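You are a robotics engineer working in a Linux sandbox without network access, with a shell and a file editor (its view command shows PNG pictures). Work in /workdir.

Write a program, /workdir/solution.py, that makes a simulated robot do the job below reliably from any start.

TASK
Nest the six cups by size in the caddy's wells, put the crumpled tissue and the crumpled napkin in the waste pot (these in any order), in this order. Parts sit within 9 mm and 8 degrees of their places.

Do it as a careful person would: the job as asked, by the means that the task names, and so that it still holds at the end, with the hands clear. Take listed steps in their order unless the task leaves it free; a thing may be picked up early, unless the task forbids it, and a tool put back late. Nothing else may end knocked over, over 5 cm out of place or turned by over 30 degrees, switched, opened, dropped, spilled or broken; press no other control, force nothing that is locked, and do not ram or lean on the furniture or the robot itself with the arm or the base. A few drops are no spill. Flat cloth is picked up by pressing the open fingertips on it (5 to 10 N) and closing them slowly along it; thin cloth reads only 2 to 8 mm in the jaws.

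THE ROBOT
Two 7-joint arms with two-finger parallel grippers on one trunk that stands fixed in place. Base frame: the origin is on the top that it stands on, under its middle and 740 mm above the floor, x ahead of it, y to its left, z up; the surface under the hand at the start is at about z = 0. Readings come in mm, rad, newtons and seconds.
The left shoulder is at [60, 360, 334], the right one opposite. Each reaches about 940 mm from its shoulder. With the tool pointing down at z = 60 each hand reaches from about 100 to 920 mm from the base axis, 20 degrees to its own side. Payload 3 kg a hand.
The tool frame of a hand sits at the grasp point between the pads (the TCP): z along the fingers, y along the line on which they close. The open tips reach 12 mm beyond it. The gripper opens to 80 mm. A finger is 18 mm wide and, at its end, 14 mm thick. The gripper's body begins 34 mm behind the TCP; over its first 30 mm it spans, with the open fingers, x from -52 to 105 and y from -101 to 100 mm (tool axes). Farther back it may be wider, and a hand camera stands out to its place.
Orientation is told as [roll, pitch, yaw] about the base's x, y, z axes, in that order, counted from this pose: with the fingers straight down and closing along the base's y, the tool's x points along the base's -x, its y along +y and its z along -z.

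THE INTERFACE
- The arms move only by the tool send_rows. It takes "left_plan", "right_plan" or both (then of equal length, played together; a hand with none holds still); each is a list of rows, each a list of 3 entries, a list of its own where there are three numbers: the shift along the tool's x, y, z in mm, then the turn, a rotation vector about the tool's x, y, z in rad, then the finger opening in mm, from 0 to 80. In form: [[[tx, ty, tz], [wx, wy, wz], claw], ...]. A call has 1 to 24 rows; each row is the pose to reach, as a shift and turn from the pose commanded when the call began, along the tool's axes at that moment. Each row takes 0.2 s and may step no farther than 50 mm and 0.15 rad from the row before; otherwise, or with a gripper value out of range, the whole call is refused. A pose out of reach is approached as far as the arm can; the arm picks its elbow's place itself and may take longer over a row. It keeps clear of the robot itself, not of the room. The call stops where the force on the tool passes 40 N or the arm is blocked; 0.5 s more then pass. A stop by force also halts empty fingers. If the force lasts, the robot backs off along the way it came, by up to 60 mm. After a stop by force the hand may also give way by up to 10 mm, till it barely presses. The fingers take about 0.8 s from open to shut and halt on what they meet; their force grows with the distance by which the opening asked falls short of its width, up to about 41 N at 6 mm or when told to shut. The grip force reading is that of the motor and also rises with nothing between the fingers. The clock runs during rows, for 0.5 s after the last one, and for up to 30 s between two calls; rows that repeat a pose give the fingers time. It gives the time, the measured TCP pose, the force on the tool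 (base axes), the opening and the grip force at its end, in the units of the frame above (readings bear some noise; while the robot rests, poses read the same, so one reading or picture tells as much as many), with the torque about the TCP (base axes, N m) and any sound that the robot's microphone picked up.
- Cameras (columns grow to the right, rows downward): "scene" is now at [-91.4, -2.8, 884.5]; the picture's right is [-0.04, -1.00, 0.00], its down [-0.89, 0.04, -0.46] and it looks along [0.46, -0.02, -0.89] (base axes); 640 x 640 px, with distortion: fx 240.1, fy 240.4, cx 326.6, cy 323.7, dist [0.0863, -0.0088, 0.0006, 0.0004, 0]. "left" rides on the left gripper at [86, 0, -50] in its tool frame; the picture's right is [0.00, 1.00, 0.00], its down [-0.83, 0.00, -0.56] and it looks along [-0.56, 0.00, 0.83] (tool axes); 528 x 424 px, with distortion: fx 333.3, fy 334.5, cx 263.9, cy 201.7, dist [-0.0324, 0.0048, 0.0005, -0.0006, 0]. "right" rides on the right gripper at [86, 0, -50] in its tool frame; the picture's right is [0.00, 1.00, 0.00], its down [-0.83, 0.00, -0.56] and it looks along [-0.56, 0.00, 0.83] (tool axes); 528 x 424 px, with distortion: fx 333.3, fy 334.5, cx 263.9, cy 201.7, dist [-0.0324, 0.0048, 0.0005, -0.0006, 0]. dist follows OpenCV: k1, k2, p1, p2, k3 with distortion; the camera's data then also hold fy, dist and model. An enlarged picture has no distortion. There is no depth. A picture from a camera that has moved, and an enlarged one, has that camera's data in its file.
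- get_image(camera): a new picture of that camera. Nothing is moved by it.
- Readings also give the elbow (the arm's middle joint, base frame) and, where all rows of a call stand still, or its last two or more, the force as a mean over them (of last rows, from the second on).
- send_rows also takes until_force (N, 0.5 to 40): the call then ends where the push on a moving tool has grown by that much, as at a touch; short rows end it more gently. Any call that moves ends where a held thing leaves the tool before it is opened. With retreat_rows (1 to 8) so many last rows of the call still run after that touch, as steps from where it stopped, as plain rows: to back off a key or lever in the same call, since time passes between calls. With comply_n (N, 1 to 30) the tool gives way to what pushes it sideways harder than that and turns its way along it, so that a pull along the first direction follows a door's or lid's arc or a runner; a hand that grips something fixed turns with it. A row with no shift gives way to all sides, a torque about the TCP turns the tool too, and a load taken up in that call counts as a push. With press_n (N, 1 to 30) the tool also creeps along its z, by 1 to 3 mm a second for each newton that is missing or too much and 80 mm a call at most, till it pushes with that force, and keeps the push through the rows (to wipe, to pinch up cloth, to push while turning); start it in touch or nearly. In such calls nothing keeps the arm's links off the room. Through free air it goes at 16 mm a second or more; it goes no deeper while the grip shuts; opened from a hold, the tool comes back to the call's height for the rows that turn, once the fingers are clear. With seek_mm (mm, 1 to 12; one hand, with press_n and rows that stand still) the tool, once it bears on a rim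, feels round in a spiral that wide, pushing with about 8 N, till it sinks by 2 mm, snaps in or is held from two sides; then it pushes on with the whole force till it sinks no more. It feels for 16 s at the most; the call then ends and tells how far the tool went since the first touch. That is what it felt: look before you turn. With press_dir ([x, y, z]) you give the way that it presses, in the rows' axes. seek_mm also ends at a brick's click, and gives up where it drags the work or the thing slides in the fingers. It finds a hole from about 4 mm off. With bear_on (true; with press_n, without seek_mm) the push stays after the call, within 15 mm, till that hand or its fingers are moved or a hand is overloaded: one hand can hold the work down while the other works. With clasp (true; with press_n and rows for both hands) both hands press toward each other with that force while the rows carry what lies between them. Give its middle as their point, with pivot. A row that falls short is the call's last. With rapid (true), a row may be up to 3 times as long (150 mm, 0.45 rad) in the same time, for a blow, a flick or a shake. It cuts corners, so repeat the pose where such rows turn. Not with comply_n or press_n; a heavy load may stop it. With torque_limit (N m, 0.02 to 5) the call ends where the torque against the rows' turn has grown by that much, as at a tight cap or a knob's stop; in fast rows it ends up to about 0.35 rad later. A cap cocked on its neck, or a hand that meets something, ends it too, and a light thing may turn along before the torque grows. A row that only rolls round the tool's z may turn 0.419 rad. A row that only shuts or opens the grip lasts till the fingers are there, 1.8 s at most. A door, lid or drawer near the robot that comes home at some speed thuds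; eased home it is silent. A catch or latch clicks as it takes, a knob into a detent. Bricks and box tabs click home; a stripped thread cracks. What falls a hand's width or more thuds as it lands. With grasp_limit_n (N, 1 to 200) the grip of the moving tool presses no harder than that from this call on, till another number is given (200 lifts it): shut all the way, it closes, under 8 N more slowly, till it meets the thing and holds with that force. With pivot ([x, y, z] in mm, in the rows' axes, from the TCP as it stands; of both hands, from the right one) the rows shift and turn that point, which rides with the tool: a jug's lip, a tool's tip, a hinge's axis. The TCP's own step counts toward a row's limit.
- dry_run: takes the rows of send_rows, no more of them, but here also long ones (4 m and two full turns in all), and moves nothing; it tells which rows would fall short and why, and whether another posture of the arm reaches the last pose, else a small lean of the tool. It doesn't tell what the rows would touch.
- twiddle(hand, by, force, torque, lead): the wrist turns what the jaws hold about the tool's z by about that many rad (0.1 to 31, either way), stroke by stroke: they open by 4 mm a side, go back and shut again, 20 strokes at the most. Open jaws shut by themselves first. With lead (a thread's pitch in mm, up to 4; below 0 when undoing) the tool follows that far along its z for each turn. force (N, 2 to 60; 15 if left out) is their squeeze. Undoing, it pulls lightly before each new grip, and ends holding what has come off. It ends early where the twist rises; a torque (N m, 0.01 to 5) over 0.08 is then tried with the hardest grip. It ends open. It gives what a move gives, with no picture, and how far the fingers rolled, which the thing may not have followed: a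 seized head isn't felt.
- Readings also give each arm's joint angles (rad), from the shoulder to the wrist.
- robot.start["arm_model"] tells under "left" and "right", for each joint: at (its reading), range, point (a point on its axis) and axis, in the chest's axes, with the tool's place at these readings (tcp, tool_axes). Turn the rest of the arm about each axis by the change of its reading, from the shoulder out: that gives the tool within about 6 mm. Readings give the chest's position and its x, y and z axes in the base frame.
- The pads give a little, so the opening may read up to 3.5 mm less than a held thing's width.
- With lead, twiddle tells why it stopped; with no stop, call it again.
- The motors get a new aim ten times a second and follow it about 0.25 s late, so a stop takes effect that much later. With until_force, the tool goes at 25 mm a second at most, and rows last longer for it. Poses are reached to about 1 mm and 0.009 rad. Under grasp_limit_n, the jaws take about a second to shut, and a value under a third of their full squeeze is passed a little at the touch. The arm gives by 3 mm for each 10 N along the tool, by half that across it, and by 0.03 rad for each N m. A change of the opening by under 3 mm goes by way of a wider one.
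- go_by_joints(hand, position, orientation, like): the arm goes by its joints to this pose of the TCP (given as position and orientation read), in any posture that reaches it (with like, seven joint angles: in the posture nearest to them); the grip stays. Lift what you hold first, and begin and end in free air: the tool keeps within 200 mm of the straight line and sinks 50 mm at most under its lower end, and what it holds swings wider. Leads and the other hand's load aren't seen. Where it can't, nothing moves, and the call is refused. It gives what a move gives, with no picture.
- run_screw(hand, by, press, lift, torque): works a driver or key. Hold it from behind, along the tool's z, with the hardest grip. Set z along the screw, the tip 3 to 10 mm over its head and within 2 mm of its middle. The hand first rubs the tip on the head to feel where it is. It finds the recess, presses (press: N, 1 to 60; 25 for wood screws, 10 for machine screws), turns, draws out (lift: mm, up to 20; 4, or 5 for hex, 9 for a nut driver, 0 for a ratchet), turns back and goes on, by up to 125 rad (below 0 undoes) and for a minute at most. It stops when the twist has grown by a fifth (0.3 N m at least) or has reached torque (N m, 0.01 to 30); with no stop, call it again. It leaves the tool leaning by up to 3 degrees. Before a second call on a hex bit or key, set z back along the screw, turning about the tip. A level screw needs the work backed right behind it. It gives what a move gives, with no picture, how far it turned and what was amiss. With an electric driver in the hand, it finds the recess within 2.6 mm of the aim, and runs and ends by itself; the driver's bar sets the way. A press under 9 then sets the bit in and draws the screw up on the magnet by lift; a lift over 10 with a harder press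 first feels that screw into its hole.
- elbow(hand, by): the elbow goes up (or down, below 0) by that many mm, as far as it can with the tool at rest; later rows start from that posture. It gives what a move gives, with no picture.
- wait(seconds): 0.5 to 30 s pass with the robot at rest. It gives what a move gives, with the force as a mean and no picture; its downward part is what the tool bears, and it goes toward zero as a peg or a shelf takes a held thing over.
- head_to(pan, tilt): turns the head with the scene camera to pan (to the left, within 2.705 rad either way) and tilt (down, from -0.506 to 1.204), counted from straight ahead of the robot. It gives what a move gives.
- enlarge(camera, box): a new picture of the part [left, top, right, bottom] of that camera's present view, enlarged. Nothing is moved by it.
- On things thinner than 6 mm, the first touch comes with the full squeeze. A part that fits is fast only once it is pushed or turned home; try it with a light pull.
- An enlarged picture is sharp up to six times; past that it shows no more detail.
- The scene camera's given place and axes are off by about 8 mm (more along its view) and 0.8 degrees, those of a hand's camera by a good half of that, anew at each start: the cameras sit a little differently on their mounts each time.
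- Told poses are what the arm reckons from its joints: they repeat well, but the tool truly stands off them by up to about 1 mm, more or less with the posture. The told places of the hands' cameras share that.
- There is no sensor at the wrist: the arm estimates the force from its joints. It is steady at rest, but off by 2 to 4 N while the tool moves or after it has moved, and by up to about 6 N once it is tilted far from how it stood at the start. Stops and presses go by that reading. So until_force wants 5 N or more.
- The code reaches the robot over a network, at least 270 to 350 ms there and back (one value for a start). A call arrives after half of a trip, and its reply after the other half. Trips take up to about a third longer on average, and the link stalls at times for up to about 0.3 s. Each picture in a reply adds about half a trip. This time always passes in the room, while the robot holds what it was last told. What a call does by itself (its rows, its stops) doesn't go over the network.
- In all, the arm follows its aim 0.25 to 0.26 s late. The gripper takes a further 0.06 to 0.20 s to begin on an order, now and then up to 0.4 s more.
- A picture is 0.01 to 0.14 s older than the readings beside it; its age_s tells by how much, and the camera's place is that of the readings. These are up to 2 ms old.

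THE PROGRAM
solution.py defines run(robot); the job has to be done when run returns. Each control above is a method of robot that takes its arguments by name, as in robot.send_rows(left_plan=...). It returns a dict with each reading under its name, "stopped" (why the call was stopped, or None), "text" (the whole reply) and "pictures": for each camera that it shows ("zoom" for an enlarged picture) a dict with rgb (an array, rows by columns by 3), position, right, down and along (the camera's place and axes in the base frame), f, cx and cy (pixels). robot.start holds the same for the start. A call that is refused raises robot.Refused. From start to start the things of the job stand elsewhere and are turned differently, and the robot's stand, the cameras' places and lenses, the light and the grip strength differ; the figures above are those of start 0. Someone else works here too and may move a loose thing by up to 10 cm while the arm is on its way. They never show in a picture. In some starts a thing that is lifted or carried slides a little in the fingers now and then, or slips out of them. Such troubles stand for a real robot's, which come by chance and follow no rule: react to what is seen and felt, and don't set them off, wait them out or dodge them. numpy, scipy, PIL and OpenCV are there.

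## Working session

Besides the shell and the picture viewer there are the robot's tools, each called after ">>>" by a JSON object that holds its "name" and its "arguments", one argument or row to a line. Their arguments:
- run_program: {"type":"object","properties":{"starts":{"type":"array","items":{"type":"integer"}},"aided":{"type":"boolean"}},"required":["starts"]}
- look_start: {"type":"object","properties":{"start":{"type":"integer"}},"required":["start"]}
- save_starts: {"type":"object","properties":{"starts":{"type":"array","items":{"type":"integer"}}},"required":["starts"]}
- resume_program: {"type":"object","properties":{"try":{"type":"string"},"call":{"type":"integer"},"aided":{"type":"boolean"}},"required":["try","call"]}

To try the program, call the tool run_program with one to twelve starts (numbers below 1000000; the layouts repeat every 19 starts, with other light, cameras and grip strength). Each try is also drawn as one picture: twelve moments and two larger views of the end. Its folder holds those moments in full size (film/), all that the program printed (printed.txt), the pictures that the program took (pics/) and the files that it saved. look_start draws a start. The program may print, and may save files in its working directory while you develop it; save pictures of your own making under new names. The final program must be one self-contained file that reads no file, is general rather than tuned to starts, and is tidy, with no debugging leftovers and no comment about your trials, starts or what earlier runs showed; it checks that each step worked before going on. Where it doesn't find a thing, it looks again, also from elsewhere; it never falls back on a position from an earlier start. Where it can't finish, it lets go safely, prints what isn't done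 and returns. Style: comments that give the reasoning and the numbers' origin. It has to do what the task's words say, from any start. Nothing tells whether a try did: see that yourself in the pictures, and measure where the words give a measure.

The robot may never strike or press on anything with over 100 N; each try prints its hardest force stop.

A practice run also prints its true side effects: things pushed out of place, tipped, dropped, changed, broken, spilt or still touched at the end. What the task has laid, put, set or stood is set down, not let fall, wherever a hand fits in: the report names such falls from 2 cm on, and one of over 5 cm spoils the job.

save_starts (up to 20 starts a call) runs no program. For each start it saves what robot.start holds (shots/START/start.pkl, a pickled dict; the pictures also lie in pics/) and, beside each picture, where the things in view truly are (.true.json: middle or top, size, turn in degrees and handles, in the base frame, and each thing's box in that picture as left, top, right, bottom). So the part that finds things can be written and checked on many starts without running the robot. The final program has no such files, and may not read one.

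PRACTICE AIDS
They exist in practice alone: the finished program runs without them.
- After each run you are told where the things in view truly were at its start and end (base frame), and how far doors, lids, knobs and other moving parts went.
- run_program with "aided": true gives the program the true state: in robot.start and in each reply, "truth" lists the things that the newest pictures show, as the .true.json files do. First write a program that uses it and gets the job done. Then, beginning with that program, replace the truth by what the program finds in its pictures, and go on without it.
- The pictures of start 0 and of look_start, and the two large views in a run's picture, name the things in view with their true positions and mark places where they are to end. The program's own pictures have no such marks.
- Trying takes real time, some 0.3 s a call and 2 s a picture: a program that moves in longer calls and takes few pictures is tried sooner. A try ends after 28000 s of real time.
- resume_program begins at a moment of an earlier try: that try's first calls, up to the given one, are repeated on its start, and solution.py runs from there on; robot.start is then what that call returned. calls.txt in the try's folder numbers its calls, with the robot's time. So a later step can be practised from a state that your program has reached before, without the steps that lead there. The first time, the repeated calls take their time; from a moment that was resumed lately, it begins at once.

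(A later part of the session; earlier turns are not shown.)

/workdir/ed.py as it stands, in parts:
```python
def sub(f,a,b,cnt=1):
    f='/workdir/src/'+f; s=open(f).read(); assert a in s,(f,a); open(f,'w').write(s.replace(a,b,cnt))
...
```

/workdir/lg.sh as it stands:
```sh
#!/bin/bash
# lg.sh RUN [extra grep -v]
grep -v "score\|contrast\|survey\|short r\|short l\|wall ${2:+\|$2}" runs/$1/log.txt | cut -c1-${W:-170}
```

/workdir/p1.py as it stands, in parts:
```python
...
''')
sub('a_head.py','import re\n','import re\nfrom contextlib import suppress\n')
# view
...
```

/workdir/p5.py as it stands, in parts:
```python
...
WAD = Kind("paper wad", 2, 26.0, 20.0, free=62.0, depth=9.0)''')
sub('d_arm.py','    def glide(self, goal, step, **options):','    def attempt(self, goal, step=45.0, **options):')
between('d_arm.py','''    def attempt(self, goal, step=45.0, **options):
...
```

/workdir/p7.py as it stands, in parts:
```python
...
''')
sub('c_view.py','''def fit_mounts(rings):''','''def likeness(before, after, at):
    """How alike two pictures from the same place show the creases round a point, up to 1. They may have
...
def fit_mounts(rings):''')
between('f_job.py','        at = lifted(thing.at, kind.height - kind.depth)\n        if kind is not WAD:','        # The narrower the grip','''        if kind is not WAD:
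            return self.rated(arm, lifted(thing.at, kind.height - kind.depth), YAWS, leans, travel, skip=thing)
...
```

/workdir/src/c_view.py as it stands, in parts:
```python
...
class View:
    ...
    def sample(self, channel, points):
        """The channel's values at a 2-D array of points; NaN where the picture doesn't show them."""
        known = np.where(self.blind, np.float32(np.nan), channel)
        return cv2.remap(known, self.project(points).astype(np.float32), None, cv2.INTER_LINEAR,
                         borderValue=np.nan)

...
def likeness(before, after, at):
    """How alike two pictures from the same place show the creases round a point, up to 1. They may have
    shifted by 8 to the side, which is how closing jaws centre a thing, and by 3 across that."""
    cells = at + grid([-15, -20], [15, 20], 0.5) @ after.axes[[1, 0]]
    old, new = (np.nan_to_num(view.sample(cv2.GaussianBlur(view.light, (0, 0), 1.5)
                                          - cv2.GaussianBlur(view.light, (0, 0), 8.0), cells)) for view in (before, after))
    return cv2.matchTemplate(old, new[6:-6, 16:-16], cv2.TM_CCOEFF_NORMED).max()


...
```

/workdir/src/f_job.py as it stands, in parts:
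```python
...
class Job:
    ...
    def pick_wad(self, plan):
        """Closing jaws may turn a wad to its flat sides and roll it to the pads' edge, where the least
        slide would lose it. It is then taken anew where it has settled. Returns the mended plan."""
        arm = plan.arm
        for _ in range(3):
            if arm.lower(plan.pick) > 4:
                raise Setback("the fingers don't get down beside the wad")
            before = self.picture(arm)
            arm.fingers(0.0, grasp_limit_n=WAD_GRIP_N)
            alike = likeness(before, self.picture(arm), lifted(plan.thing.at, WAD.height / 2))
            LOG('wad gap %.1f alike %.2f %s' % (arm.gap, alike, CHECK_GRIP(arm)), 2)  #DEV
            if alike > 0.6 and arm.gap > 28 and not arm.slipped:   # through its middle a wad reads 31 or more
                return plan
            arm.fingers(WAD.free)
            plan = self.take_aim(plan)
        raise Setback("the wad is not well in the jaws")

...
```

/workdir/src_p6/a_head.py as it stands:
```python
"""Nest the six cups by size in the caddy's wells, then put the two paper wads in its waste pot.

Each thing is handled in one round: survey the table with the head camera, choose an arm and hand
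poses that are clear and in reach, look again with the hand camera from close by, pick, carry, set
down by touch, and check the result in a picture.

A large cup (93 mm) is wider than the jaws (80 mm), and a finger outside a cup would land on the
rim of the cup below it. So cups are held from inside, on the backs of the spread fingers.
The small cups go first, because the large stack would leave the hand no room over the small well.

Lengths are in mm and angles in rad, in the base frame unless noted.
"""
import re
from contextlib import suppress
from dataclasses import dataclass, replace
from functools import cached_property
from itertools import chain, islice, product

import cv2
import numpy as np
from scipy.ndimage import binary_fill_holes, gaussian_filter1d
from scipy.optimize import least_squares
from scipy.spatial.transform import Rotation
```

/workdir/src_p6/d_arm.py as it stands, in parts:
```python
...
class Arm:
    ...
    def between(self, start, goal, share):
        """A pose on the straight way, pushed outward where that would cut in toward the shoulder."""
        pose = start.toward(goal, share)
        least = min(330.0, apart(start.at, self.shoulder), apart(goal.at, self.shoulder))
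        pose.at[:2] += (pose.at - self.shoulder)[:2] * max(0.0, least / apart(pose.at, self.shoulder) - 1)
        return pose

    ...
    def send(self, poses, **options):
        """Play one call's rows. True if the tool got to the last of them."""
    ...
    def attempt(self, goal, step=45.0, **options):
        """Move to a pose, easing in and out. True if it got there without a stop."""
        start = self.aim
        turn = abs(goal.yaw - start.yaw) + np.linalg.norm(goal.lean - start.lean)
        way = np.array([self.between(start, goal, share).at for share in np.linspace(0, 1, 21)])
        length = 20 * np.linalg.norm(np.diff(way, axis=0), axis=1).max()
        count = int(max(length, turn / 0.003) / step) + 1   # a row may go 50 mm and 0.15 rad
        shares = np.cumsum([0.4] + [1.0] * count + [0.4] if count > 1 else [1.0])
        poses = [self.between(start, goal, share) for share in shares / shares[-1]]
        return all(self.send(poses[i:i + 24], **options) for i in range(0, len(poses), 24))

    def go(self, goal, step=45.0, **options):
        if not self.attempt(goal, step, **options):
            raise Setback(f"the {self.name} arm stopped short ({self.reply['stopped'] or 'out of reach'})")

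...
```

```bash
cd /workdir && grep -h "alike" runs/052_*/log.txt | sed 's/.*alike //; s/\[//' | awk '{x=$4<0?-$4:$4; if (x>4) print}'; grep -n "short l" runs/046_start217/log.txt | cut -c1-250; grep -H "short [lr]" runs/046_*/log.txt | grep None | cut -c1-200; grep -H "park failed" runs/046_*/log.txt
```

```text
0.24 true tissue -12  -1 y -17 t  1] lean 0.30 z 16.7
0.23 true tissue  27  -5 y  -3 t  0] lean -0.30 z 16.7
0.90 true napkin  -6   3 y  -1 t  0] lean 0.30 z 16.8
0.89 true napkin  -7   3 y  -0 t  0] lean 0.15 z 15.5
0.96 true napkin   5   3 y  13 t  0] lean -0.30 z 16.5
0.96 true napkin   6   3 y  12 t  0] lean -0.30 z 16.3
0.94 true napkin   5   3 y  12 t  0] lean -0.30 z 16.7
0.96 true napkin   5   3 y  11 t  0] lean -0.30 z 16.5
0.95 true napkin   5   3 y  11 t  0] lean -0.30 z 16.7
0.97 true napkin   5   4 y  10 t  0] lean -0.30 z 17.0
26: 127.0 #63 short left goal [262.6  59.   78.8] now [262.7  58.6  79.9]: stopped in row 4 (left hand): the force on the tool changed by as much as was asked; the commanded pose now lies on the row's line, as far along as the tool got
32: 149.4 #73 short left goal [414.9 -42.5 266. ] now [419.  -45.  269.7]: None
51: 194.0 #97 short left goal [262.   59.5  87.5] now [262.5  59.5  92.2]: stopped in row 6 (left hand): the force on the tool changed by as much as was asked; the commanded pose now lies on the row's line, as far along as the tool got
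71: 246.4 #125 short left goal [262.9  60.   97.1] now [262.6  59.5  99.9]: stopped in row 6 (left hand): the force on the tool changed by as much as was asked; the commanded pose now lies on the row's line, as far along as the tool got
111: 351.3 #179 short left goal [259.2 137.7 177.1] now [259.7 137.4 182.3]: stopped in row 10 (left hand): the force on the tool changed by as much as was asked; the commanded pose now lies on the row's line, as far along as the tool got
149: 411.4 #229 short left goal [440.   0. 150.] now [ 4.399e+02 -1.000e-01  1.560e+02]: stopped in row 4 (left hand): the force on the tool changed by as much as was asked; the commanded pose now lies on the row's line, as far along as the tool got
187: 549.7 #298 short left goal [ 272.5 -277.6  266. ] now [ 278.5 -279.6  269.2]: None
runs/046_start217/log.txt: 149.4 #73 short left goal [414.9 -42.5 266. ] now [419.  -45.  269.7]: None
runs/046_start217/log.txt: 549.7 #298 short left goal [ 272.5 -277.6  266. ] now [ 278.5 -279.6  269.2]: None
runs/046_start221/log.txt: 407.1 #228 short right goal [198.9 -88.4 189.1] now [200.  -87.4 178.8]: None
runs/046_start221/log.txt: 768.8 #434 short left goal [269.9 -60.8 251. ] now [264.1 -60.4 252.9]: None
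```

```bash
cd /workdir && cat > p8.py <<'EOF'
from ed import *
between('d_arm.py','        shares = np.cumsum([0.4]','    def go(self','''        calls = 1 + count // 23   # a call takes 24 rows
        paces = [0.4] + [1.0] * -(-count // calls) + [0.4] if count > 1 else [1.0]
        shares = np.cumsum(paces * calls).reshape(calls, -1) / (calls * sum(paces))
        return all(self.send([self.between(start, goal, share) for share in part], **options) for part in shares)

''')
sub('d_arm.py','calls = 1 + count // 23   # a call takes 24 rows','calls = math.ceil(count / 22)   # a call takes 24 rows, two of them for easing')
sub('d_arm.py','[1.0] * -(-count // calls)','[1.0] * math.ceil(count / calls)')
sub('a_head.py','import re\n','import math\nimport re\n')
sub('f_job.py','if alike > 0.6 and arm.gap > 28 and not arm.slipped:   # through its middle a wad reads 31 or more','''# A wad that has kept its place scores about 0.9, a rolled one 0.2. Through its middle it reads 31 or more.
            if alike > 0.55 and arm.gap > 28 and not arm.slipped:''')
sub('c_view.py','''    old, new = (np.nan_to_num(view.sample(cv2.GaussianBlur(view.light, (0, 0), 1.5)
                                          - cv2.GaussianBlur(view.light, (0, 0), 8.0), cells)) for view in (before, after))
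    return cv2.matchTemplate(old, new[6:-6, 16:-16], cv2.TM_CCOEFF_NORMED).max()
''','''
    def creases(view):
        crisp = cv2.GaussianBlur(view.light, (0, 0), 1.5) - cv2.GaussianBlur(view.light, (0, 0), 8.0)
        return np.nan_to_num(view.sample(crisp, cells))

    return cv2.matchTemplate(creases(before), creases(after)[6:-6, 16:-16], cv2.TM_CCOEFF_NORMED).max()
''')
EOF
python3 p8.py && python3 build.py final && python3 lint.py && python3 build.py && grep -n "def attempt" -A14 solution.py
```

```text
1420 lines
undefined set()
unused []
attrs set()
longest 120
1511 lines
663:    def attempt(self, goal, step=45.0, **options):
664-        """Move to a pose, easing in and out. True if it got there without a stop."""
665-        start = self.aim
666-        turn = abs(goal.yaw - start.yaw) + np.linalg.norm(goal.lean - start.lean)
667-        way = np.array([self.between(start, goal, share).at for share in np.linspace(0, 1, 21)])
668-        length = 20 * np.linalg.norm(np.diff(way, axis=0), axis=1).max()
669-        count = int(max(length, turn / 0.003) / step) + 1   # a row may go 50 mm and 0.15 rad
670-        calls = math.ceil(count / 22)   # a call takes 24 rows, two of them for easing
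671-        paces = [0.4] + [1.0] * math.ceil(count / calls) + [0.4] if count > 1 else [1.0]
672-        shares = np.cumsum(paces * calls).reshape(calls, -1) / (calls * sum(paces))
673-        return all(self.send([self.between(start, goal, share) for share in part], **options) for part in shares)
674-
675-    def go(self, goal, step=45.0, **options):
676-        if not self.attempt(goal, step, **options):
677-            raise Setback(f"the {self.name} arm stopped short ({self.reply['stopped'] or 'out of reach'})")
```

>>> {"name": "run_program", "arguments": {
  "starts": [240,259,278,216,218,219,220,222,224,226,236,233]
}}

```text
start 240: the program ran to its end; ended at 714 s after 427 calls; force stops 0; side effects: none; picture: runs/053_start240/film.png
truly, at the start (base frame, mm): cup caddy middle [260.0, -37.0, 35.0], turned 42.0 degrees; small used cup middle [182.0, -237.0, 34.0], turned 68.0 degrees; small used cup middle [600.0, 14.0, 34.0], turned 149.0 degrees; small used cup middle [478.0, 11.0, 34.0], turned -113.0 degrees; large used cup middle [195.0, 250.0, 78.0], turned 151.0 degrees; large used cup middle [346.0, 178.0, 78.0], turned -163.0 degrees; large used cup middle [363.0, -316.0, 78.0], turned 149.0 degrees; crumpled tissue middle [232.0, -329.0, 14.0], turned -153.0 degrees; waste pot top [319.0, 17.0, 14.0], turned 42.0 degrees; crumpled napkin middle [426.0, 335.0, 12.0], turned -103.0 degrees
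truly, at the end (base frame, mm): cup caddy middle [260.0, -37.0, 35.0], turned 42.0 degrees; small used cup middle [259.0, -36.0, 71.0], turned 65.0 degrees; small used cup middle [259.0, -36.0, 60.0], turned 150.0 degrees; small used cup middle [259.0, -36.0, 48.0], turned -112.0 degrees; large used cup middle [201.0, -90.0, 119.0], turned -178.0 degrees; large used cup middle [201.0, -90.0, 92.0], turned 144.0 degrees; large used cup middle [201.0, -90.0, 106.0], turned -178.0 degrees; crumpled tissue middle [305.0, 0.0, 34.0], turned -172.0 degrees; waste pot top [319.0, 17.0, 14.0], turned 42.0 degrees; crumpled napkin middle [328.0, 24.0, 26.0], turned -137.0 degrees
Setback: the small cup is no longer where it was.
The job is done.

start 259: the program ran to its end; ended at 913 s after 813 calls; force stops 0; side effects: none; picture: runs/053_start259/film.png
truly, at the start (base frame, mm): cup caddy middle [260.0, -37.0, 35.0], turned 42.0 degrees; small used cup middle [182.0, -237.0, 34.0], turned 68.0 degrees; small used cup middle [600.0, 14.0, 34.0], turned 149.0 degrees; small used cup middle [478.0, 11.0, 34.0], turned -113.0 degrees; large used cup middle [195.0, 250.0, 78.0], turned 151.0 degrees; large used cup middle [346.0, 178.0, 78.0], turned -163.0 degrees; large used cup middle [363.0, -316.0, 78.0], turned 149.0 degrees; crumpled tissue middle [232.0, -329.0, 14.0], turned -153.0 degrees; waste pot top [319.0, 17.0, 14.0], turned 42.0 degrees; crumpled napkin middle [426.0, 335.0, 12.0], turned -103.0 degrees
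truly, at the end (base frame, mm): cup caddy middle [260.0, -37.0, 35.0], turned 42.0 degrees; small used cup middle [261.0, -38.0, 69.0], turned 63.0 degrees; small used cup middle [261.0, -38.0, 57.0], turned 144.0 degrees; small used cup middle [261.0, -38.0, 48.0], turned -126.0 degrees; large used cup middle [200.0, -91.0, 122.0], turned -134.0 degrees; large used cup middle [200.0, -91.0, 92.0], turned 141.0 degrees; large used cup middle [200.0, -91.0, 105.0], turned -165.0 degrees; crumpled tissue middle [213.0, -336.0, 14.0], turned 178.0 degrees; waste pot top [319.0, 17.0, 14.0], turned 42.0 degrees; crumpled napkin middle [330.0, 26.0, 26.0], turned -135.0 degrees
Setback: the small cup doesn't go into its place.
Setback: the wad has caught on the pot's edge.
Setback: no arm has a clear way to a paper wad.
Setback: no arm has a clear way to a paper wad.
Setback: no arm has a clear way to a paper wad.
Setback: the fingers don't get down beside the wad.
Setback: the fingers don't get down beside the wad.
Setback: the fingers don't get down beside the wad.
Not done: only 1 of the 2 paper wads are in the caddy.
The job could not be finished and checked.

start 278: the program ran to its end; ended at 667 s after 387 calls; force stops 0; side effects: none; picture: runs/053_start278/film.png
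truly, at the start (base frame, mm): cup caddy middle [260.0, -37.0, 35.0], turned 42.0 degrees; small used cup middle [182.0, -237.0, 34.0], turned 68.0 degrees; small used cup middle [600.0, 14.0, 34.0], turned 149.0 degrees; small used cup middle [478.0, 11.0, 34.0], turned -113.0 degrees; large used cup middle [195.0, 250.0, 78.0], turned 151.0 degrees; large used cup middle [346.0, 178.0, 78.0], turned -163.0 degrees; large used cup middle [363.0, -316.0, 78.0], turned 149.0 degrees; crumpled tissue middle [232.0, -329.0, 14.0], turned -153.0 degrees; waste pot top [319.0, 17.0, 14.0], turned 42.0 degrees; crumpled napkin middle [426.0, 335.0, 12.0], turned -103.0 degrees
truly, at the end (base frame, mm): cup caddy middle [259.0, -37.0, 35.0], turned 42.0 degrees; small used cup middle [258.0, -38.0, 67.0], turned 59.0 degrees; small used cup middle [258.0, -38.0, 58.0], turned 149.0 degrees; small used cup middle [258.0, -38.0, 48.0], turned -119.0 degrees; large used cup middle [200.0, -90.0, 121.0], turned -164.0 degrees; large used cup middle [200.0, -90.0, 92.0], turned 137.0 degrees; large used cup middle [200.0, -90.0, 104.0], turned -169.0 degrees; crumpled tissue middle [302.0, 1.0, 35.0], turned 174.0 degrees; waste pot top [319.0, 17.0, 14.0], turned 42.0 degrees; crumpled napkin middle [325.0, 23.0, 26.0], turned -136.0 degrees
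The job is done.

start 216: the program ran to its end; ended at 628 s after 334 calls; force stops 0; side effects: none; picture: runs/053_start216/film.png
truly, at the start (base frame, mm): cup caddy middle [283.0, 4.0, 35.0], turned -94.0 degrees; small used cup middle [164.0, -144.0, 34.0], turned -69.0 degrees; small used cup middle [427.0, -52.0, 34.0], turned -99.0 degrees; small used cup middle [531.0, -14.0, 34.0], turned -152.0 degrees; large used cup middle [198.0, 239.0, 78.0], turned -61.0 degrees; large used cup middle [631.0, 148.0, 78.0], turned -40.0 degrees; large used cup middle [434.0, -255.0, 78.0], turned -18.0 degrees; crumpled tissue middle [287.0, -258.0, 14.0], turned -148.0 degrees; waste pot top [277.0, -76.0, 14.0], turned -94.0 degrees; crumpled napkin middle [509.0, 236.0, 12.0], turned 122.0 degrees
truly, at the end (base frame, mm): cup caddy middle [283.0, 5.0, 35.0], turned -94.0 degrees; small used cup middle [282.0, 6.0, 69.0], turned -144.0 degrees; small used cup middle [282.0, 6.0, 48.0], turned -99.0 degrees; small used cup middle [282.0, 6.0, 57.0], turned -153.0 degrees; large used cup middle [288.0, 84.0, 122.0], turned -56.0 degrees; large used cup middle [288.0, 84.0, 105.0], turned -14.0 degrees; large used cup middle [288.0, 84.0, 92.0], turned -16.0 degrees; crumpled tissue middle [276.0, -56.0, 46.0], turned -102.0 degrees; waste pot top [277.0, -76.0, 14.0], turned -94.0 degrees; crumpled napkin middle [277.0, -80.0, 26.0], turned 88.0 degrees
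The job is done.

start 218: the program ran to its end; ended at 596 s after 301 calls; force stops 0; side effects: none; picture: runs/053_start218/film.png
truly, at the start (base frame, mm): cup caddy middle [227.0, -39.0, 35.0], turned -94.0 degrees; small used cup middle [246.0, -251.0, 34.0], turned 82.0 degrees; small used cup middle [599.0, 18.0, 34.0], turned -10.0 degrees; small used cup middle [395.0, -7.0, 34.0], turned -177.0 degrees; large used cup middle [331.0, 190.0, 78.0], turned 168.0 degrees; large used cup middle [516.0, 264.0, 78.0], turned 152.0 degrees; large used cup middle [417.0, -206.0, 78.0], turned -99.0 degrees; crumpled tissue middle [378.0, -348.0, 14.0], turned 72.0 degrees; waste pot top [222.0, -120.0, 14.0], turned -94.0 degrees; crumpled napkin middle [366.0, 321.0, 12.0], turned 118.0 degrees
truly, at the end (base frame, mm): cup caddy middle [228.0, -39.0, 35.0], turned -94.0 degrees; small used cup middle [227.0, -39.0, 69.0], turned 92.0 degrees; small used cup middle [227.0, -39.0, 48.0], turned -25.0 degrees; small used cup middle [227.0, -39.0, 60.0], turned -177.0 degrees; large used cup middle [233.0, 39.0, 104.0], turned 172.0 degrees; large used cup middle [233.0, 39.0, 119.0], turned 153.0 degrees; large used cup middle [233.0, 39.0, 92.0], turned -98.0 degrees; crumpled tissue middle [216.0, -97.0, 32.0], turned -179.0 degrees; waste pot top [222.0, -120.0, 14.0], turned -94.0 degrees; crumpled napkin middle [222.0, -130.0, 26.0], turned 55.0 degrees
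Setback: the small cup is no longer where it was.
The job is done.

start 219: the program ran to its end; ended at 664 s after 339 calls; force stops 0; side effects: none; picture: runs/053_start219/film.png
truly, at the start (base frame, mm): cup caddy middle [366.0, -40.0, 35.0], turned -87.0 degrees; small used cup middle [343.0, -313.0, 34.0], turned 10.0 degrees; small used cup middle [552.0, 0.0, 34.0], turned 81.0 degrees; small used cup middle [542.0, -96.0, 34.0], turned 168.0 degrees; large used cup middle [206.0, 187.0, 78.0], turned 51.0 degrees; large used cup middle [544.0, 176.0, 78.0], turned -158.0 degrees; large used cup middle [471.0, -281.0, 78.0], turned 58.0 degrees; crumpled tissue middle [211.0, -308.0, 14.0], turned -74.0 degrees; waste pot top [370.0, -121.0, 14.0], turned -87.0 degrees; crumpled napkin middle [405.0, 281.0, 12.0], turned -145.0 degrees
truly, at the end (base frame, mm): cup caddy middle [366.0, -40.0, 35.0], turned -87.0 degrees; small used cup middle [367.0, -38.0, 66.0], turned 42.0 degrees; small used cup middle [367.0, -38.0, 48.0], turned 78.0 degrees; small used cup middle [367.0, -38.0, 57.0], turned 168.0 degrees; large used cup middle [362.0, 40.0, 120.0], turned 6.0 degrees; large used cup middle [362.0, 40.0, 92.0], turned -158.0 degrees; large used cup middle [362.0, 40.0, 105.0], turned 58.0 degrees; crumpled tissue middle [367.0, -98.0, 30.0], turned 1.0 degrees; waste pot top [370.0, -121.0, 14.0], turned -87.0 degrees; crumpled napkin middle [372.0, -134.0, 26.0], turned -77.0 degrees
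Setback: the small cup is no longer where it was.
Setback: the large cup isn't seen in its stack.
Setback: no further large cup is to be seen.
The job is done.

start 220: the program ran to its end; ended at 568 s after 298 calls; force stops 0; side effects: none; picture: runs/053_start220/film.png
truly, at the start (base frame, mm): cup caddy middle [293.0, 50.0, 35.0], turned -93.0 degrees; small used cup middle [151.0, -154.0, 34.0], turned 28.0 degrees; small used cup middle [477.0, 50.0, 34.0], turned 132.0 degrees; small used cup middle [495.0, -171.0, 34.0], turned 106.0 degrees; large used cup middle [355.0, 306.0, 78.0], turned -111.0 degrees; large used cup middle [579.0, 200.0, 78.0], turned -122.0 degrees; large used cup middle [384.0, -171.0, 78.0], turned 95.0 degrees; crumpled tissue middle [435.0, -354.0, 14.0], turned 149.0 degrees; waste pot top [289.0, -31.0, 14.0], turned -93.0 degrees; crumpled napkin middle [344.0, 429.0, 12.0], turned -90.0 degrees
truly, at the end (base frame, mm): cup caddy middle [293.0, 50.0, 35.0], turned -93.0 degrees; small used cup middle [293.0, 50.0, 59.0], turned -2.0 degrees; small used cup middle [293.0, 50.0, 48.0], turned 129.0 degrees; small used cup middle [293.0, 50.0, 68.0], turned 106.0 degrees; large used cup middle [296.0, 128.0, 120.0], turned -111.0 degrees; large used cup middle [296.0, 128.0, 107.0], turned -121.0 degrees; large used cup middle [296.0, 128.0, 92.0], turned 104.0 degrees; crumpled tissue middle [289.0, -39.0, 28.0], turned 84.0 degrees; waste pot top [289.0, -31.0, 14.0], turned -93.0 degrees; crumpled napkin middle [293.0, -9.0, 31.0], turned 173.0 degrees
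Setback: the large cup is no longer where it was.
The job is done.

start 222: the program ran to its end; ended at 574 s after 292 calls; force stops 0; side effects: none; picture: runs/053_start222/film.png
truly, at the start (base frame, mm): cup caddy middle [269.0, 72.0, 35.0], turned -82.0 degrees; small used cup middle [296.0, -134.0, 34.0], turned -157.0 degrees; small used cup middle [582.0, 77.0, 34.0], turned -138.0 degrees; small used cup middle [467.0, -5.0, 34.0], turned -154.0 degrees; large used cup middle [217.0, 298.0, 78.0], turned -127.0 degrees; large used cup middle [517.0, 225.0, 78.0], turned 176.0 degrees; large used cup middle [506.0, -152.0, 78.0], turned -30.0 degrees; crumpled tissue middle [302.0, -294.0, 14.0], turned 112.0 degrees; waste pot top [280.0, -8.0, 14.0], turned -82.0 degrees; crumpled napkin middle [387.0, 411.0, 12.0], turned -141.0 degrees
truly, at the end (base frame, mm): cup caddy middle [269.0, 72.0, 35.0], turned -82.0 degrees; small used cup middle [269.0, 73.0, 66.0], turned -157.0 degrees; small used cup middle [269.0, 73.0, 48.0], turned -139.0 degrees; small used cup middle [269.0, 73.0, 57.0], turned -157.0 degrees; large used cup middle [258.0, 151.0, 122.0], turned -142.0 degrees; large used cup middle [258.0, 151.0, 105.0], turned 115.0 degrees; large used cup middle [258.0, 151.0, 92.0], turned -29.0 degrees; crumpled tissue middle [279.0, 12.0, 46.0], turned 88.0 degrees; waste pot top [280.0, -8.0, 14.0], turned -82.0 degrees; crumpled napkin middle [285.0, -11.0, 26.0], turned 107.0 degrees
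The job is done.

start 224: the program ran to its end; ended at 652 s after 338 calls; force stops 0; side effects: none; picture: runs/053_start224/film.png
truly, at the start (base frame, mm): cup caddy middle [201.0, 43.0, 35.0], turned 22.0 degrees; small used cup middle [189.0, -162.0, 34.0], turned -175.0 degrees; small used cup middle [531.0, 61.0, 34.0], turned 26.0 degrees; small used cup middle [425.0, -2.0, 34.0], turned -105.0 degrees; large used cup middle [292.0, 288.0, 78.0], turned -108.0 degrees; large used cup middle [511.0, 219.0, 78.0], turned -83.0 degrees; large used cup middle [465.0, -253.0, 78.0], turned 67.0 degrees; crumpled tissue middle [193.0, -263.0, 14.0], turned 140.0 degrees; waste pot top [276.0, 73.0, 14.0], turned 22.0 degrees; crumpled napkin middle [322.0, 447.0, 12.0], turned -49.0 degrees
truly, at the end (base frame, mm): cup caddy middle [256.0, -7.0, 35.0], turned 20.0 degrees; small used cup middle [254.0, -7.0, 71.0], turned 94.0 degrees; small used cup middle [254.0, -7.0, 60.0], turned 31.0 degrees; small used cup middle [254.0, -7.0, 48.0], turned -102.0 degrees; large used cup middle [181.0, -34.0, 120.0], turned -62.0 degrees; large used cup middle [181.0, -34.0, 92.0], turned -84.0 degrees; large used cup middle [181.0, -34.0, 108.0], turned 65.0 degrees; crumpled tissue middle [325.0, 18.0, 51.0], turned -167.0 degrees; waste pot top [332.0, 21.0, 14.0], turned 20.0 degrees; crumpled napkin middle [330.0, 21.0, 26.0], turned 163.0 degrees
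Setback: the right arm stopped short (stopped in row 3 (right hand): the held thing left the tool; the commanded pose is now the measured one).
The job is done.

start 226: the program ran to its end; ended at 627 s after 313 calls; force stops 0; side effects: none; picture: runs/053_start226/film.png
truly, at the start (base frame, mm): cup caddy middle [250.0, -13.0, 35.0], turned -90.0 degrees; small used cup middle [264.0, -269.0, 34.0], turned -131.0 degrees; small used cup middle [389.0, 79.0, 34.0], turned 80.0 degrees; small used cup middle [426.0, -93.0, 34.0], turned -105.0 degrees; large used cup middle [143.0, 216.0, 78.0], turned -37.0 degrees; large used cup middle [280.0, 220.0, 78.0], turned -88.0 degrees; large used cup middle [390.0, -243.0, 78.0], turned 144.0 degrees; crumpled tissue middle [405.0, -361.0, 14.0], turned 156.0 degrees; waste pot top [250.0, -94.0, 14.0], turned -90.0 degrees; crumpled napkin middle [457.0, 345.0, 12.0], turned -39.0 degrees
truly, at the end (base frame, mm): cup caddy middle [250.0, -13.0, 35.0], turned -90.0 degrees; small used cup middle [250.0, -12.0, 70.0], turned 154.0 degrees; small used cup middle [250.0, -12.0, 48.0], turned 81.0 degrees; small used cup middle [250.0, -12.0, 59.0], turned -103.0 degrees; large used cup middle [251.0, 67.0, 119.0], turned -157.0 degrees; large used cup middle [251.0, 67.0, 107.0], turned -85.0 degrees; large used cup middle [251.0, 67.0, 92.0], turned 146.0 degrees; crumpled tissue middle [240.0, -72.0, 34.0], turned 57.0 degrees; waste pot top [250.0, -94.0, 14.0], turned -90.0 degrees; crumpled napkin middle [250.0, -101.0, 26.0], turned -83.0 degrees
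Setback: the paper wad is no longer where it was.
The job is done.

start 236: the program ran to its end; ended at 638 s after 343 calls; force stops 0; side effects: none; picture: runs/053_start236/film.png
truly, at the start (base frame, mm): cup caddy middle [263.0, 58.0, 35.0], turned -88.0 degrees; small used cup middle [272.0, -240.0, 34.0], turned -179.0 degrees; small used cup middle [413.0, 139.0, 34.0], turned -71.0 degrees; small used cup middle [408.0, -85.0, 34.0], turned 35.0 degrees; large used cup middle [229.0, 326.0, 78.0], turned -122.0 degrees; large used cup middle [471.0, 273.0, 78.0], turned -89.0 degrees; large used cup middle [392.0, -212.0, 78.0], turned 92.0 degrees; crumpled tissue middle [258.0, -335.0, 14.0], turned 167.0 degrees; waste pot top [266.0, -23.0, 14.0], turned -88.0 degrees; crumpled napkin middle [360.0, 298.0, 12.0], turned 111.0 degrees
truly, at the end (base frame, mm): cup caddy middle [263.0, 58.0, 35.0], turned -88.0 degrees; small used cup middle [262.0, 59.0, 69.0], turned 116.0 degrees; small used cup middle [262.0, 59.0, 48.0], turned -76.0 degrees; small used cup middle [262.0, 59.0, 58.0], turned 30.0 degrees; large used cup middle [260.0, 138.0, 117.0], turned -124.0 degrees; large used cup middle [260.0, 138.0, 105.0], turned -57.0 degrees; large used cup middle [260.0, 138.0, 92.0], turned 92.0 degrees; crumpled tissue middle [270.0, 1.0, 33.0], turned 156.0 degrees; waste pot top [266.0, -23.0, 14.0], turned -88.0 degrees; crumpled napkin middle [267.0, -35.0, 26.0], turned 6.0 degrees
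Setback: the small cup is no longer where it was.
The job is done.

start 233: the program ran to its end; ended at 686 s after 357 calls; force stops 0; side effects: none; picture: runs/053_start233/film.png
truly, at the start (base frame, mm): cup caddy middle [186.0, -82.0, 35.0], turned -176.0 degrees; small used cup middle [110.0, -220.0, 34.0], turned 123.0 degrees; small used cup middle [388.0, -30.0, 34.0], turned -132.0 degrees; small used cup middle [459.0, -134.0, 34.0], turned 111.0 degrees; large used cup middle [294.0, 131.0, 78.0], turned -64.0 degrees; large used cup middle [484.0, 158.0, 78.0], turned 151.0 degrees; large used cup middle [354.0, -257.0, 78.0], turned 164.0 degrees; crumpled tissue middle [210.0, -266.0, 14.0], turned 164.0 degrees; waste pot top [105.0, -87.0, 14.0], turned -176.0 degrees; crumpled napkin middle [215.0, 268.0, 12.0], turned 54.0 degrees
truly, at the end (base frame, mm): cup caddy middle [186.0, -82.0, 35.0], turned -176.0 degrees; small used cup middle [186.0, -81.0, 67.0], turned -30.0 degrees; small used cup middle [186.0, -81.0, 48.0], turned -141.0 degrees; small used cup middle [186.0, -81.0, 57.0], turned 111.0 degrees; large used cup middle [264.0, -77.0, 122.0], turned -65.0 degrees; large used cup middle [264.0, -77.0, 92.0], turned 151.0 degrees; large used cup middle [264.0, -77.0, 108.0], turned 164.0 degrees; crumpled tissue middle [106.0, -87.0, 28.0], turned -171.0 degrees; waste pot top [105.0, -88.0, 14.0], turned -176.0 degrees; crumpled napkin middle [129.0, -90.0, 45.0], turned 97.0 degrees
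The job is done.
```

```bash
cd /workdir; W=230 ./lg.sh 053_start259 "dry \|hold slid\|ring again\|spread" | cut -c1-230 | awk '!/searching/' | head -90
```

```text
  81.8 #40 calibrated 31 rings misfit 0.89 [('scene', 8), ('left', 11), ('right', 12)]
  90.1 #45 plan left small cup at [478.  11.] cost 0.5 pick yaw -2.88 lean 0.00 room 44 place yaw -2.88 lean [0. 0.] z 80 room 44 refusals 0 spot None
 104.0 #48 seen small cup [478.4  11.9] err None
 108.4 #51 seen small cup [476.2   9.9] err None
 122.8 #60 mouth (([260.4, -36.9]), ([0.4, 0.6]), (0.25), (1.0))
 125.8 #62 mouth (([258.5, -38.4]), ([-1.9, -1.5]), (0.75), (0.57))
 129.1 #64 seated short 22.8 force [ 0.7 -2.  -1.3]
 129.1 #64 carry setback: the small cup doesn't go into its place
 131.3 #66 plan left small cup at [476.  10.] cost 0.4 pick yaw -2.88 lean 0.01 room 156 place yaw -2.88 lean [0. 0.] z 66 room 44 refusals 0 spot [476.175   9.925]
 141.7 #71 Setback: the small cup doesn't go into its place.
 163.9 #80 recount small cup 0
 166.5 #83 recount large cup 0
 175.9 #89 plan right small cup at [479.  11.] cost 0.6 pick yaw 0.26 lean 0.00 room 44 place yaw 0.26 lean [0. 0.] z 80 room 44 refusals 0 spot None
 186.3 #91 seen small cup [477.9  10.5] err None
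 190.7 #94 seen small cup [477.3  10.7] err None
 204.2 #103 mouth (([258.6, -37.9]), ([-1.4, -0.4]), (0.0), (1.0))
 207.2 #105 mouth (([259.2, -37.9]), ([0.6, 0. ]), (0.75), (0.61))
 211.4 #107 seated short 0.9 force [0.3 0.5 1.8]
 214.8 #110 stack off [-0.9  0.6] rim over [  1.2  -7.8 -16.8]
 223.7 #116 plan right small cup at [599.  14.] cost 0.9 pick yaw 0.52 lean 0.00 room 26 place yaw 0.52 lean [0. 0.] z 89 room 39 refusals 0 spot None
 233.2 #118 seen small cup [598.8  13.9] err None
 237.4 #121 seen small cup [598.   13.5] err None
 251.1 #130 mouth (([260. , -36.5]), ([0., 1.]), (0.25), (1.0))
 253.6 #132 mouth (([260.5, -36.6]), ([ 0.5, -0.1]), (0.75), (0.61))
 258.9 #134 seated short 6.0 force [0.6 0.6 2. ]
 262.4 #137 stack off [-0.7  0.5] rim over [10.2  1.2 -7.8]
 277.3 #168 plan right small cup at [ 182. -237.] cost 8.4 pick yaw 0.26 lean 0.55 room 22 place yaw 0.26 lean [0.   0.55] z 66 room 75 refusals 0 spot [480.   0.]
 290.0 #170 seen small cup [ 181.7 -237.6] err None
 294.6 #173 seen small cup [ 181.3 -237.8] err None
 329.6 #190 plan right small cup at [477.  -0.] cost 0.6 pick yaw 0.26 lean 0.00 room 44 place yaw 0.26 lean [0. 0.] z 98 room 39 refusals 0 spot None
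 338.4 #192 seen small cup [476.   -0.7] err None
 342.6 #195 seen small cup [476.   -0.8] err None
 355.7 #204 mouth (([259.5, -36.4]), ([-0.5,  1.1]), (0.0), (0.99))
 358.2 #206 mouth (([260.1, -36.5]), ([ 0.6, -0.1]), (0.5), (0.59))
 363.6 #208 seated short 5.1 force [ 0.8  0.6 -0.6]
 367.3 #211 stack off [-0.7 -1.5] rim over [21.6 12.6  3.6]
 375.8 #217 plan left large cup at [346. 179.] cost 1.2 pick yaw -0.52 lean 0.15 room 60 place yaw -1.57 lean [0.   0.15] z 165 room 100 refusals 0 spot None
 384.7 #219 seen large cup [347.  179.4] err None
 388.9 #222 seen large cup [349. 179.] err None
 407.2 #231 mouth (([201.9, -89.9]), ([0. , 1.1]), (0.25), (0.59))
 410.0 #233 mouth None
 412.7 #236 plan left large cup at [349. 179.] cost 0.9 pick yaw -1.57 lean 0.15 room 255 place yaw -1.57 lean [0.   0.15] z 165 room 100 refusals 0 spot None
 414.8 #238 mouth (([201.8, -89.8]), ([-0.8, -1.4]), (0.25), (0.58))
 417.7 #240 mouth (([202.3, -91.4]), ([ 0.5, -1.6]), (0.75), (0.31))
 421.9 #242 seated short 1.3 force [-0.2 -2.9  0.3]
 425.6 #245 stack off [ 0.2 -1.2] rim over [  1.7 -11.3 -24.3]
 433.4 #250 plan right large cup at [ 363. -316.] cost 1.7 pick yaw 0.26 lean 0.30 room 130 place yaw 1.05 lean [0.  0.3] z 178 room 30 refusals 0 spot None
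 440.8 #252 seen large cup [ 362.8 -316.3] err None
 445.2 #255 seen large cup [ 362.4 -316.2] err None
 463.3 #264 mouth (([199.9, -90.2]), ([-2. ,  0.9]), (-0.5), (0.38))
 464.9 #266 mouth (([200.3, -90.2]), ([0.4, 0. ]), (0.0), (0.36))
 473.7 #268 seated short 1.9 force [0.7 0.3 1.2]
 477.8 #271 stack off [-2.3 -0.5] rim over [ 13.9   0.9 -12.1]
 490.2 #281 plan right large cup at [195. 251.] cost 26.6 pick yaw 2.36 lean -0.18 room 139 place yaw 3.67 lean [ 0.   -0.18] z 191 room 35 refusals 4 spot None
 498.6 #284 seen large cup [194.1 250.2] err None
 503.2 #287 seen large cup [194.6 249. ] err None
 522.2 #296 mouth (([199.2, -91.4]), ([-2.8, -0.4]), (0.25), (0.39))
 523.8 #298 mouth (([198.9, -91.8]), ([-0.2, -0.4]), (0.75), (0.44))
 532.5 #300 seated short 5.9 force [-0.1 -0.4  1.7]
 535.3 #301 under load z 194.5 force [-0.9 -2.3 29.3]
 536.3 #302 pressed z 195.2 to 5.3 force [1.  0.5 4.9]
 539.7 #305 stack off [-2.4  0.6] rim over [30.1 17.1  4.1]
 553.4 #312 plan left paper wad at [425. 334.] cost 8.2 pick yaw -2.09 lean 0.00 room 48 place yaw -2.40 lean [-0.  -0.1] z 48 room 10 refusals 0 spot None
 563.2 #314 seen paper wad [427.5 336. ] err None
 563.2 #315 plan left paper wad at [428. 336.] cost 8.5 pick yaw -1.83 lean 0.00 room 48 place yaw -2.40 lean [-0.  -0.1] z 48 room 10 refusals 0 spot None
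 568.9 #318 seen paper wad [427.5 331.5] err None
 576.5 #323 wad gap 33.0 alike 0.91 
 583.0 #327 plan left paper wad at [428. 332.] cost 6.4 pick yaw -2.40 lean -0.10 room 126 place yaw -2.41 lean [-0.  -0.1] z 48 room 10 refusals 0 spot None
 588.0 #331 pot edge 18 points, [1.01 1.3 ]
 592.8 #333 pot gap 33.0 z 47.9 short -0.1
 599.8 #338 pot change [2365, 1337, 863, 424]
 613.6 #345 plan right paper wad at [ 230. -328.] cost 15.5 pick yaw 0.26 lean 0.60 room 23 place yaw 0.74 lean [0.  0.3] z 57 room 10 refusals 0 spot None
 620.9 #347 seen paper wad [ 231.5 -329.5] err None
 620.9 #348 plan right paper wad at [ 232. -330.] cost 13.4 pick yaw 0.26 lean 0.60 room 23 place yaw 0.74 lean [0.  0.3] z 57 room 10 refusals 0 spot None
 626.0 #351 seen paper wad [ 232.5 -329.5] err None
 633.4 #356 wad gap 32.8 alike 0.25 
 636.9 #359 wad core 0.80
 636.9 #359 seen paper wad [ 232.5 -329.5] err None
 644.4 #364 wad gap 32.8 alike 0.90 
 651.5 #368 plan right paper wad at [ 232. -330.] cost 5.8 pick yaw 0.74 lean 0.30 room 130 place yaw 0.73 lean [0.  0.3] z 57 room 10 refusals 0 spot None
 656.5 #372 pot edge 12 points, [1.37 1.85]
 660.2 #374 pot gap 32.5 z 84.7 short 27.7
 660.2 #374 carry setback: the wad has caught on the pot's edge
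 662.6 #377 plan right paper wad at [ 232. -330.] cost 10.3 pick yaw 0.73 lean 0.30 room 128 place yaw 0.26 lean [0.  0.6] z 17 room 23 refusals 1 spot [ 232.5 -329.5]
 674.5 #382 Setback: the wad has caught on the pot's edge.
 690.6 #484 Setback: no arm has a clear way to a paper wad.
 731.8 #656 Setback: no arm has a clear way to a paper wad.
 797.0 #756 Setback: no arm has a clear way to a paper wad.
 836.9 #766 plan right paper wad at [ 212. -335.] cost 24.2 pick yaw 0.26 lean 0.60 room 23 place yaw 3.14 lean [0. 0.] z 14 room 43 refusals 5 spot [480.   0.]
 841.5 #768 seen paper wad [ 213. -336.] err None
```

```bash
cd /workdir && W=200 ./lg.sh 053_start224 "dry \|hold slid\|ring again\|spread" | tail -28; grep -n "Setback" -B6 -A8 runs/053_start219/log.txt | grep -v "dry \|score" | cut -c1-200 | tail -32; grep -H alike runs/053_*/log.txt | cut -c10-80
```

```text
 497.2 #240 pot edge 18 points, [1.46 2.2 ]
 502.2 #242 pot gap 34.3 z 48.9 short 0.1
 509.3 #247 pot change [3156, 2272, 1670, 939]
 529.0 #263 plan right paper wad at [ 191. -264.] cost 31.2 pick yaw 0.26 lean 0.60 room 13 place yaw 0.36 lean [0.  0.3] z 57 room 10 refusals 8 spot None
 536.0 #265 seen paper wad [ 192.5 -269. ] err None
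 536.0 #270 plan right paper wad at [ 192. -269.] cost 25.6 pick yaw 0.26 lean 0.60 room 18 place yaw 0.36 lean [0.  0.3] z 57 room 10 refusals 4 spot None
 543.4 #273 seen paper wad [ 195. -264.] err None
 550.3 #278 wad gap 39.1 alike 0.97 
 552.5 #279 STOP send_rows stopped in row 3 (right hand): the held thing left the tool; the commanded pose is now the measured one
 552.5 #279 carry setback: the right arm stopped short (stopped in row 3 (right hand): the held thing left the tool; the commanded pose is now the measured one)
 555.8 #281 plan right paper wad at [ 195. -264.] cost 10.8 pick yaw 0.25 lean 0.59 room 100 place yaw 0.00 lean [0.  0.6] z 17 room 23 refusals 0 spot [ 195. -264.]
 558.1 #282 Setback: the right arm stopped short (stopped in row 3 (right hand): the held thing left the tool; the commanded pose is now the measured one).
 571.4 #290 plan right paper wad at [ 206. -265.] cost 16.5 pick yaw 0.00 lean 0.60 room 23 place yaw 0.36 lean [0.  0.3] z 57 room 10 refusals 2 spot None
 576.0 #292 seen paper wad [ 208.5 -267.5] err None
 576.0 #294 plan right paper wad at [ 208. -268.] cost 13.7 pick yaw 0.00 lean 0.60 room 23 place yaw 0.36 lean [0.  0.3] z 57 room 10 refusals 1 spot None
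 581.8 #297 seen paper wad [ 211. -266.] err None
 589.0 #302 wad gap 32.0 alike 0.17 
 592.7 #305 seen paper wad [ 203. -268.] err None
 599.9 #310 wad gap 32.4 alike 0.95 
 606.5 #314 plan right paper wad at [ 203. -268.] cost 6.1 pick yaw 0.36 lean 0.30 room 128 place yaw 0.34 lean [0.  0.3] z 57 room 10 refusals 0 spot None
 612.0 #318 pot edge 12 points, [1.6  2.13]
 616.7 #320 pot gap 32.4 z 57.2 short 0.4
 624.1 #325 pot change [3339, 2502, 2126, 1619]
 641.0 #333 stack off [-2.4  0.2] rim over [22. 13.  4.]
 641.0 #333 recount small cup 3
 644.0 #336 stack off [-1.6  1.7] rim over [27. 14.  1.]
 644.0 #336 recount large cup 3
 651.4 #338 The job is done.
11-  91.9 #46 plan right small cup at [543. -96.] cost 0.6 pick yaw 0.00 lean 0.00 room 30 place yaw 0.00 lean [0. 0.] z 80 room 44 refusals 0 spot None
12- 101.8 #48 ring again ((1.0), (28.8)) of 1.00
13- 101.8 #48 seen small cup [542.8 -96.1] err None
14- 106.4 #51 ring again None of 0.69
15: 106.4 #51 Setback: the small cup is no longer where it was.
17- 115.1 #56 survey caddy [366. -40.] -88 err None l[204 186] l[ 470 -281] l[544 176] s[ 342 -313] s[504 -61] s[552   0] p[404 279] p[ 208 -308]
18- 115.1 #57 plan left small cup at [552.   0.] cost 0.6 pick yaw -2.36 lean 0.00 room 34 place yaw -2.36 lean [0. 0.] z 80 room 44 refusals 0 spot None
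19- 128.1 #60 ring again ((0.97), (28.6)) of 1.00
20- 128.1 #60 seen small cup [552.3   0. ] err None
21- 132.6 #63 ring again ((0.6), (29.1)) of 0.64
22- 132.6 #63 seen small cup [551.4  -1.5] err None
23- 142.6 #67 rim contrast 1.44
--
132- 433.4 #216 rim contrast 1.67
133- 433.4 #216 hold slid 0.0 gap 53.5
134- 433.4 #216 mouth (([361.4,  40. ]), ([ 0.2, -0.2]), (0.0), (0.44))
135- 442.3 #218 short left goal [361.2  40.2 191.3] now [362.1  39.5 194.8]: stopped in row 10 (left hand): the force on the tool changed by as much as was asked; the commanded pose now lies on the ro
136- 442.3 #218 seated short 3.5 force [ 2.4 -0.8  2.4]
137- 446.0 #221 carry setback: the large cup isn't seen in its stack
138: 446.0 #221 Setback: the large cup isn't seen in its stack.
140- 461.3 #228 stack off [-0.3  1.4] rim over [19.9 10.9  1.9]
141- 461.3 #228 recount small cup 3
142- 473.8 #234 stack off [-1.3  1.6] rim over [29.7 16.7  3.7]
143- 473.8 #234 recount large cup 3
145- 480.3 #238 survey caddy [367. -40.] -88 err None p[404 279] p[ 208 -308]
146: 480.3 #238 Setback: no further large cup is to be seen.
148- 480.3 #240 survey caddy [367. -40.] -88 err None p[405 280] p[ 208 -308]
149- 480.3 #241 plan left paper wad at [405. 280.] cost 4.0 pick yaw 0.52 lean 0.00 room 28 place yaw 0.52 lean [0.   0.45] z 17 room 33 refusals 0 spot [520.   0.]
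150- 491.6 #243 seen paper wad [405. 281.] err None
151- 491.6 #244 plan left paper wad at [405. 281.] cost 5.4 pick yaw 0.52 lean 0.00 room 29 place yaw 0.52 lean [0.   0.45] z 17 room 33 refusals 0 spot [520.   0.]
152- 496.9 #247 seen paper wad [407.5 284. ] err None
153- 503.6 #252 wad gap 33.0 alike 0.91 
start216/log.txt: 507.7 #271 wad gap 33.5 alike 0.94 
start216/log.txt: 572.3 #305 wad gap 33.3 alike 0.68 
start218/log.txt: 459.7 #235 wad gap 35.6 alike 0.95 
start218/log.txt: 528.5 #270 wad gap 39.7 alike 0.81 
start219/log.txt: 503.6 #252 wad gap 33.0 alike 0.91 
start219/log.txt: 547.2 #275 wad gap 33.0 alike 0.92 
start219/log.txt: 602.1 #309 wad gap 39.9 alike 0.96 
start220/log.txt: 464.1 #238 wad gap 32.5 alike 0.93 
start220/log.txt: 516.6 #270 wad gap 37.2 alike 0.93 
start222/log.txt: 459.9 #229 wad gap 33.0 alike 0.94 
start222/log.txt: 521.7 #263 wad gap 32.5 alike 0.95 
start224/log.txt: 479.4 #231 wad gap 34.5 alike 0.87 
start224/log.txt: 550.3 #278 wad gap 39.1 alike 0.97 
start224/log.txt: 589.0 #302 wad gap 32.0 alike 0.17 
start224/log.txt: 599.9 #310 wad gap 32.4 alike 0.95 
start226/log.txt: 460.9 #228 wad gap 32.9 alike 0.94 
start226/log.txt: 525.1 #261 wad gap 0.4 alike 0.15 
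start226/log.txt: 566.9 #283 wad gap 33.4 alike 0.84 
start233/log.txt: 557.5 #289 wad gap 33.0 alike 0.92 
start233/log.txt: 625.3 #327 wad gap 37.9 alike 0.94 
start236/log.txt: 523.5 #280 wad gap 38.1 alike 0.95 
start236/log.txt: 583.0 #314 wad gap 32.7 alike 0.97 
start240/log.txt: 593.7 #357 wad gap 33.2 alike 0.88 
start240/log.txt: 650.0 #391 wad gap 32.8 alike 0.22 
start240/log.txt: 660.1 #399 wad gap 33.0 alike 0.92 
start259/log.txt: 576.5 #323 wad gap 33.0 alike 0.91 
start259/log.txt: 633.4 #356 wad gap 32.8 alike 0.25 
start259/log.txt: 644.4 #364 wad gap 32.8 alike 0.90 
start278/log.txt: 549.6 #317 wad gap 33.2 alike 0.89 
start278/log.txt: 605.6 #351 wad gap 32.6 alike 0.31 
start278/log.txt: 616.0 #359 wad gap 32.8 alike 0.89 
```

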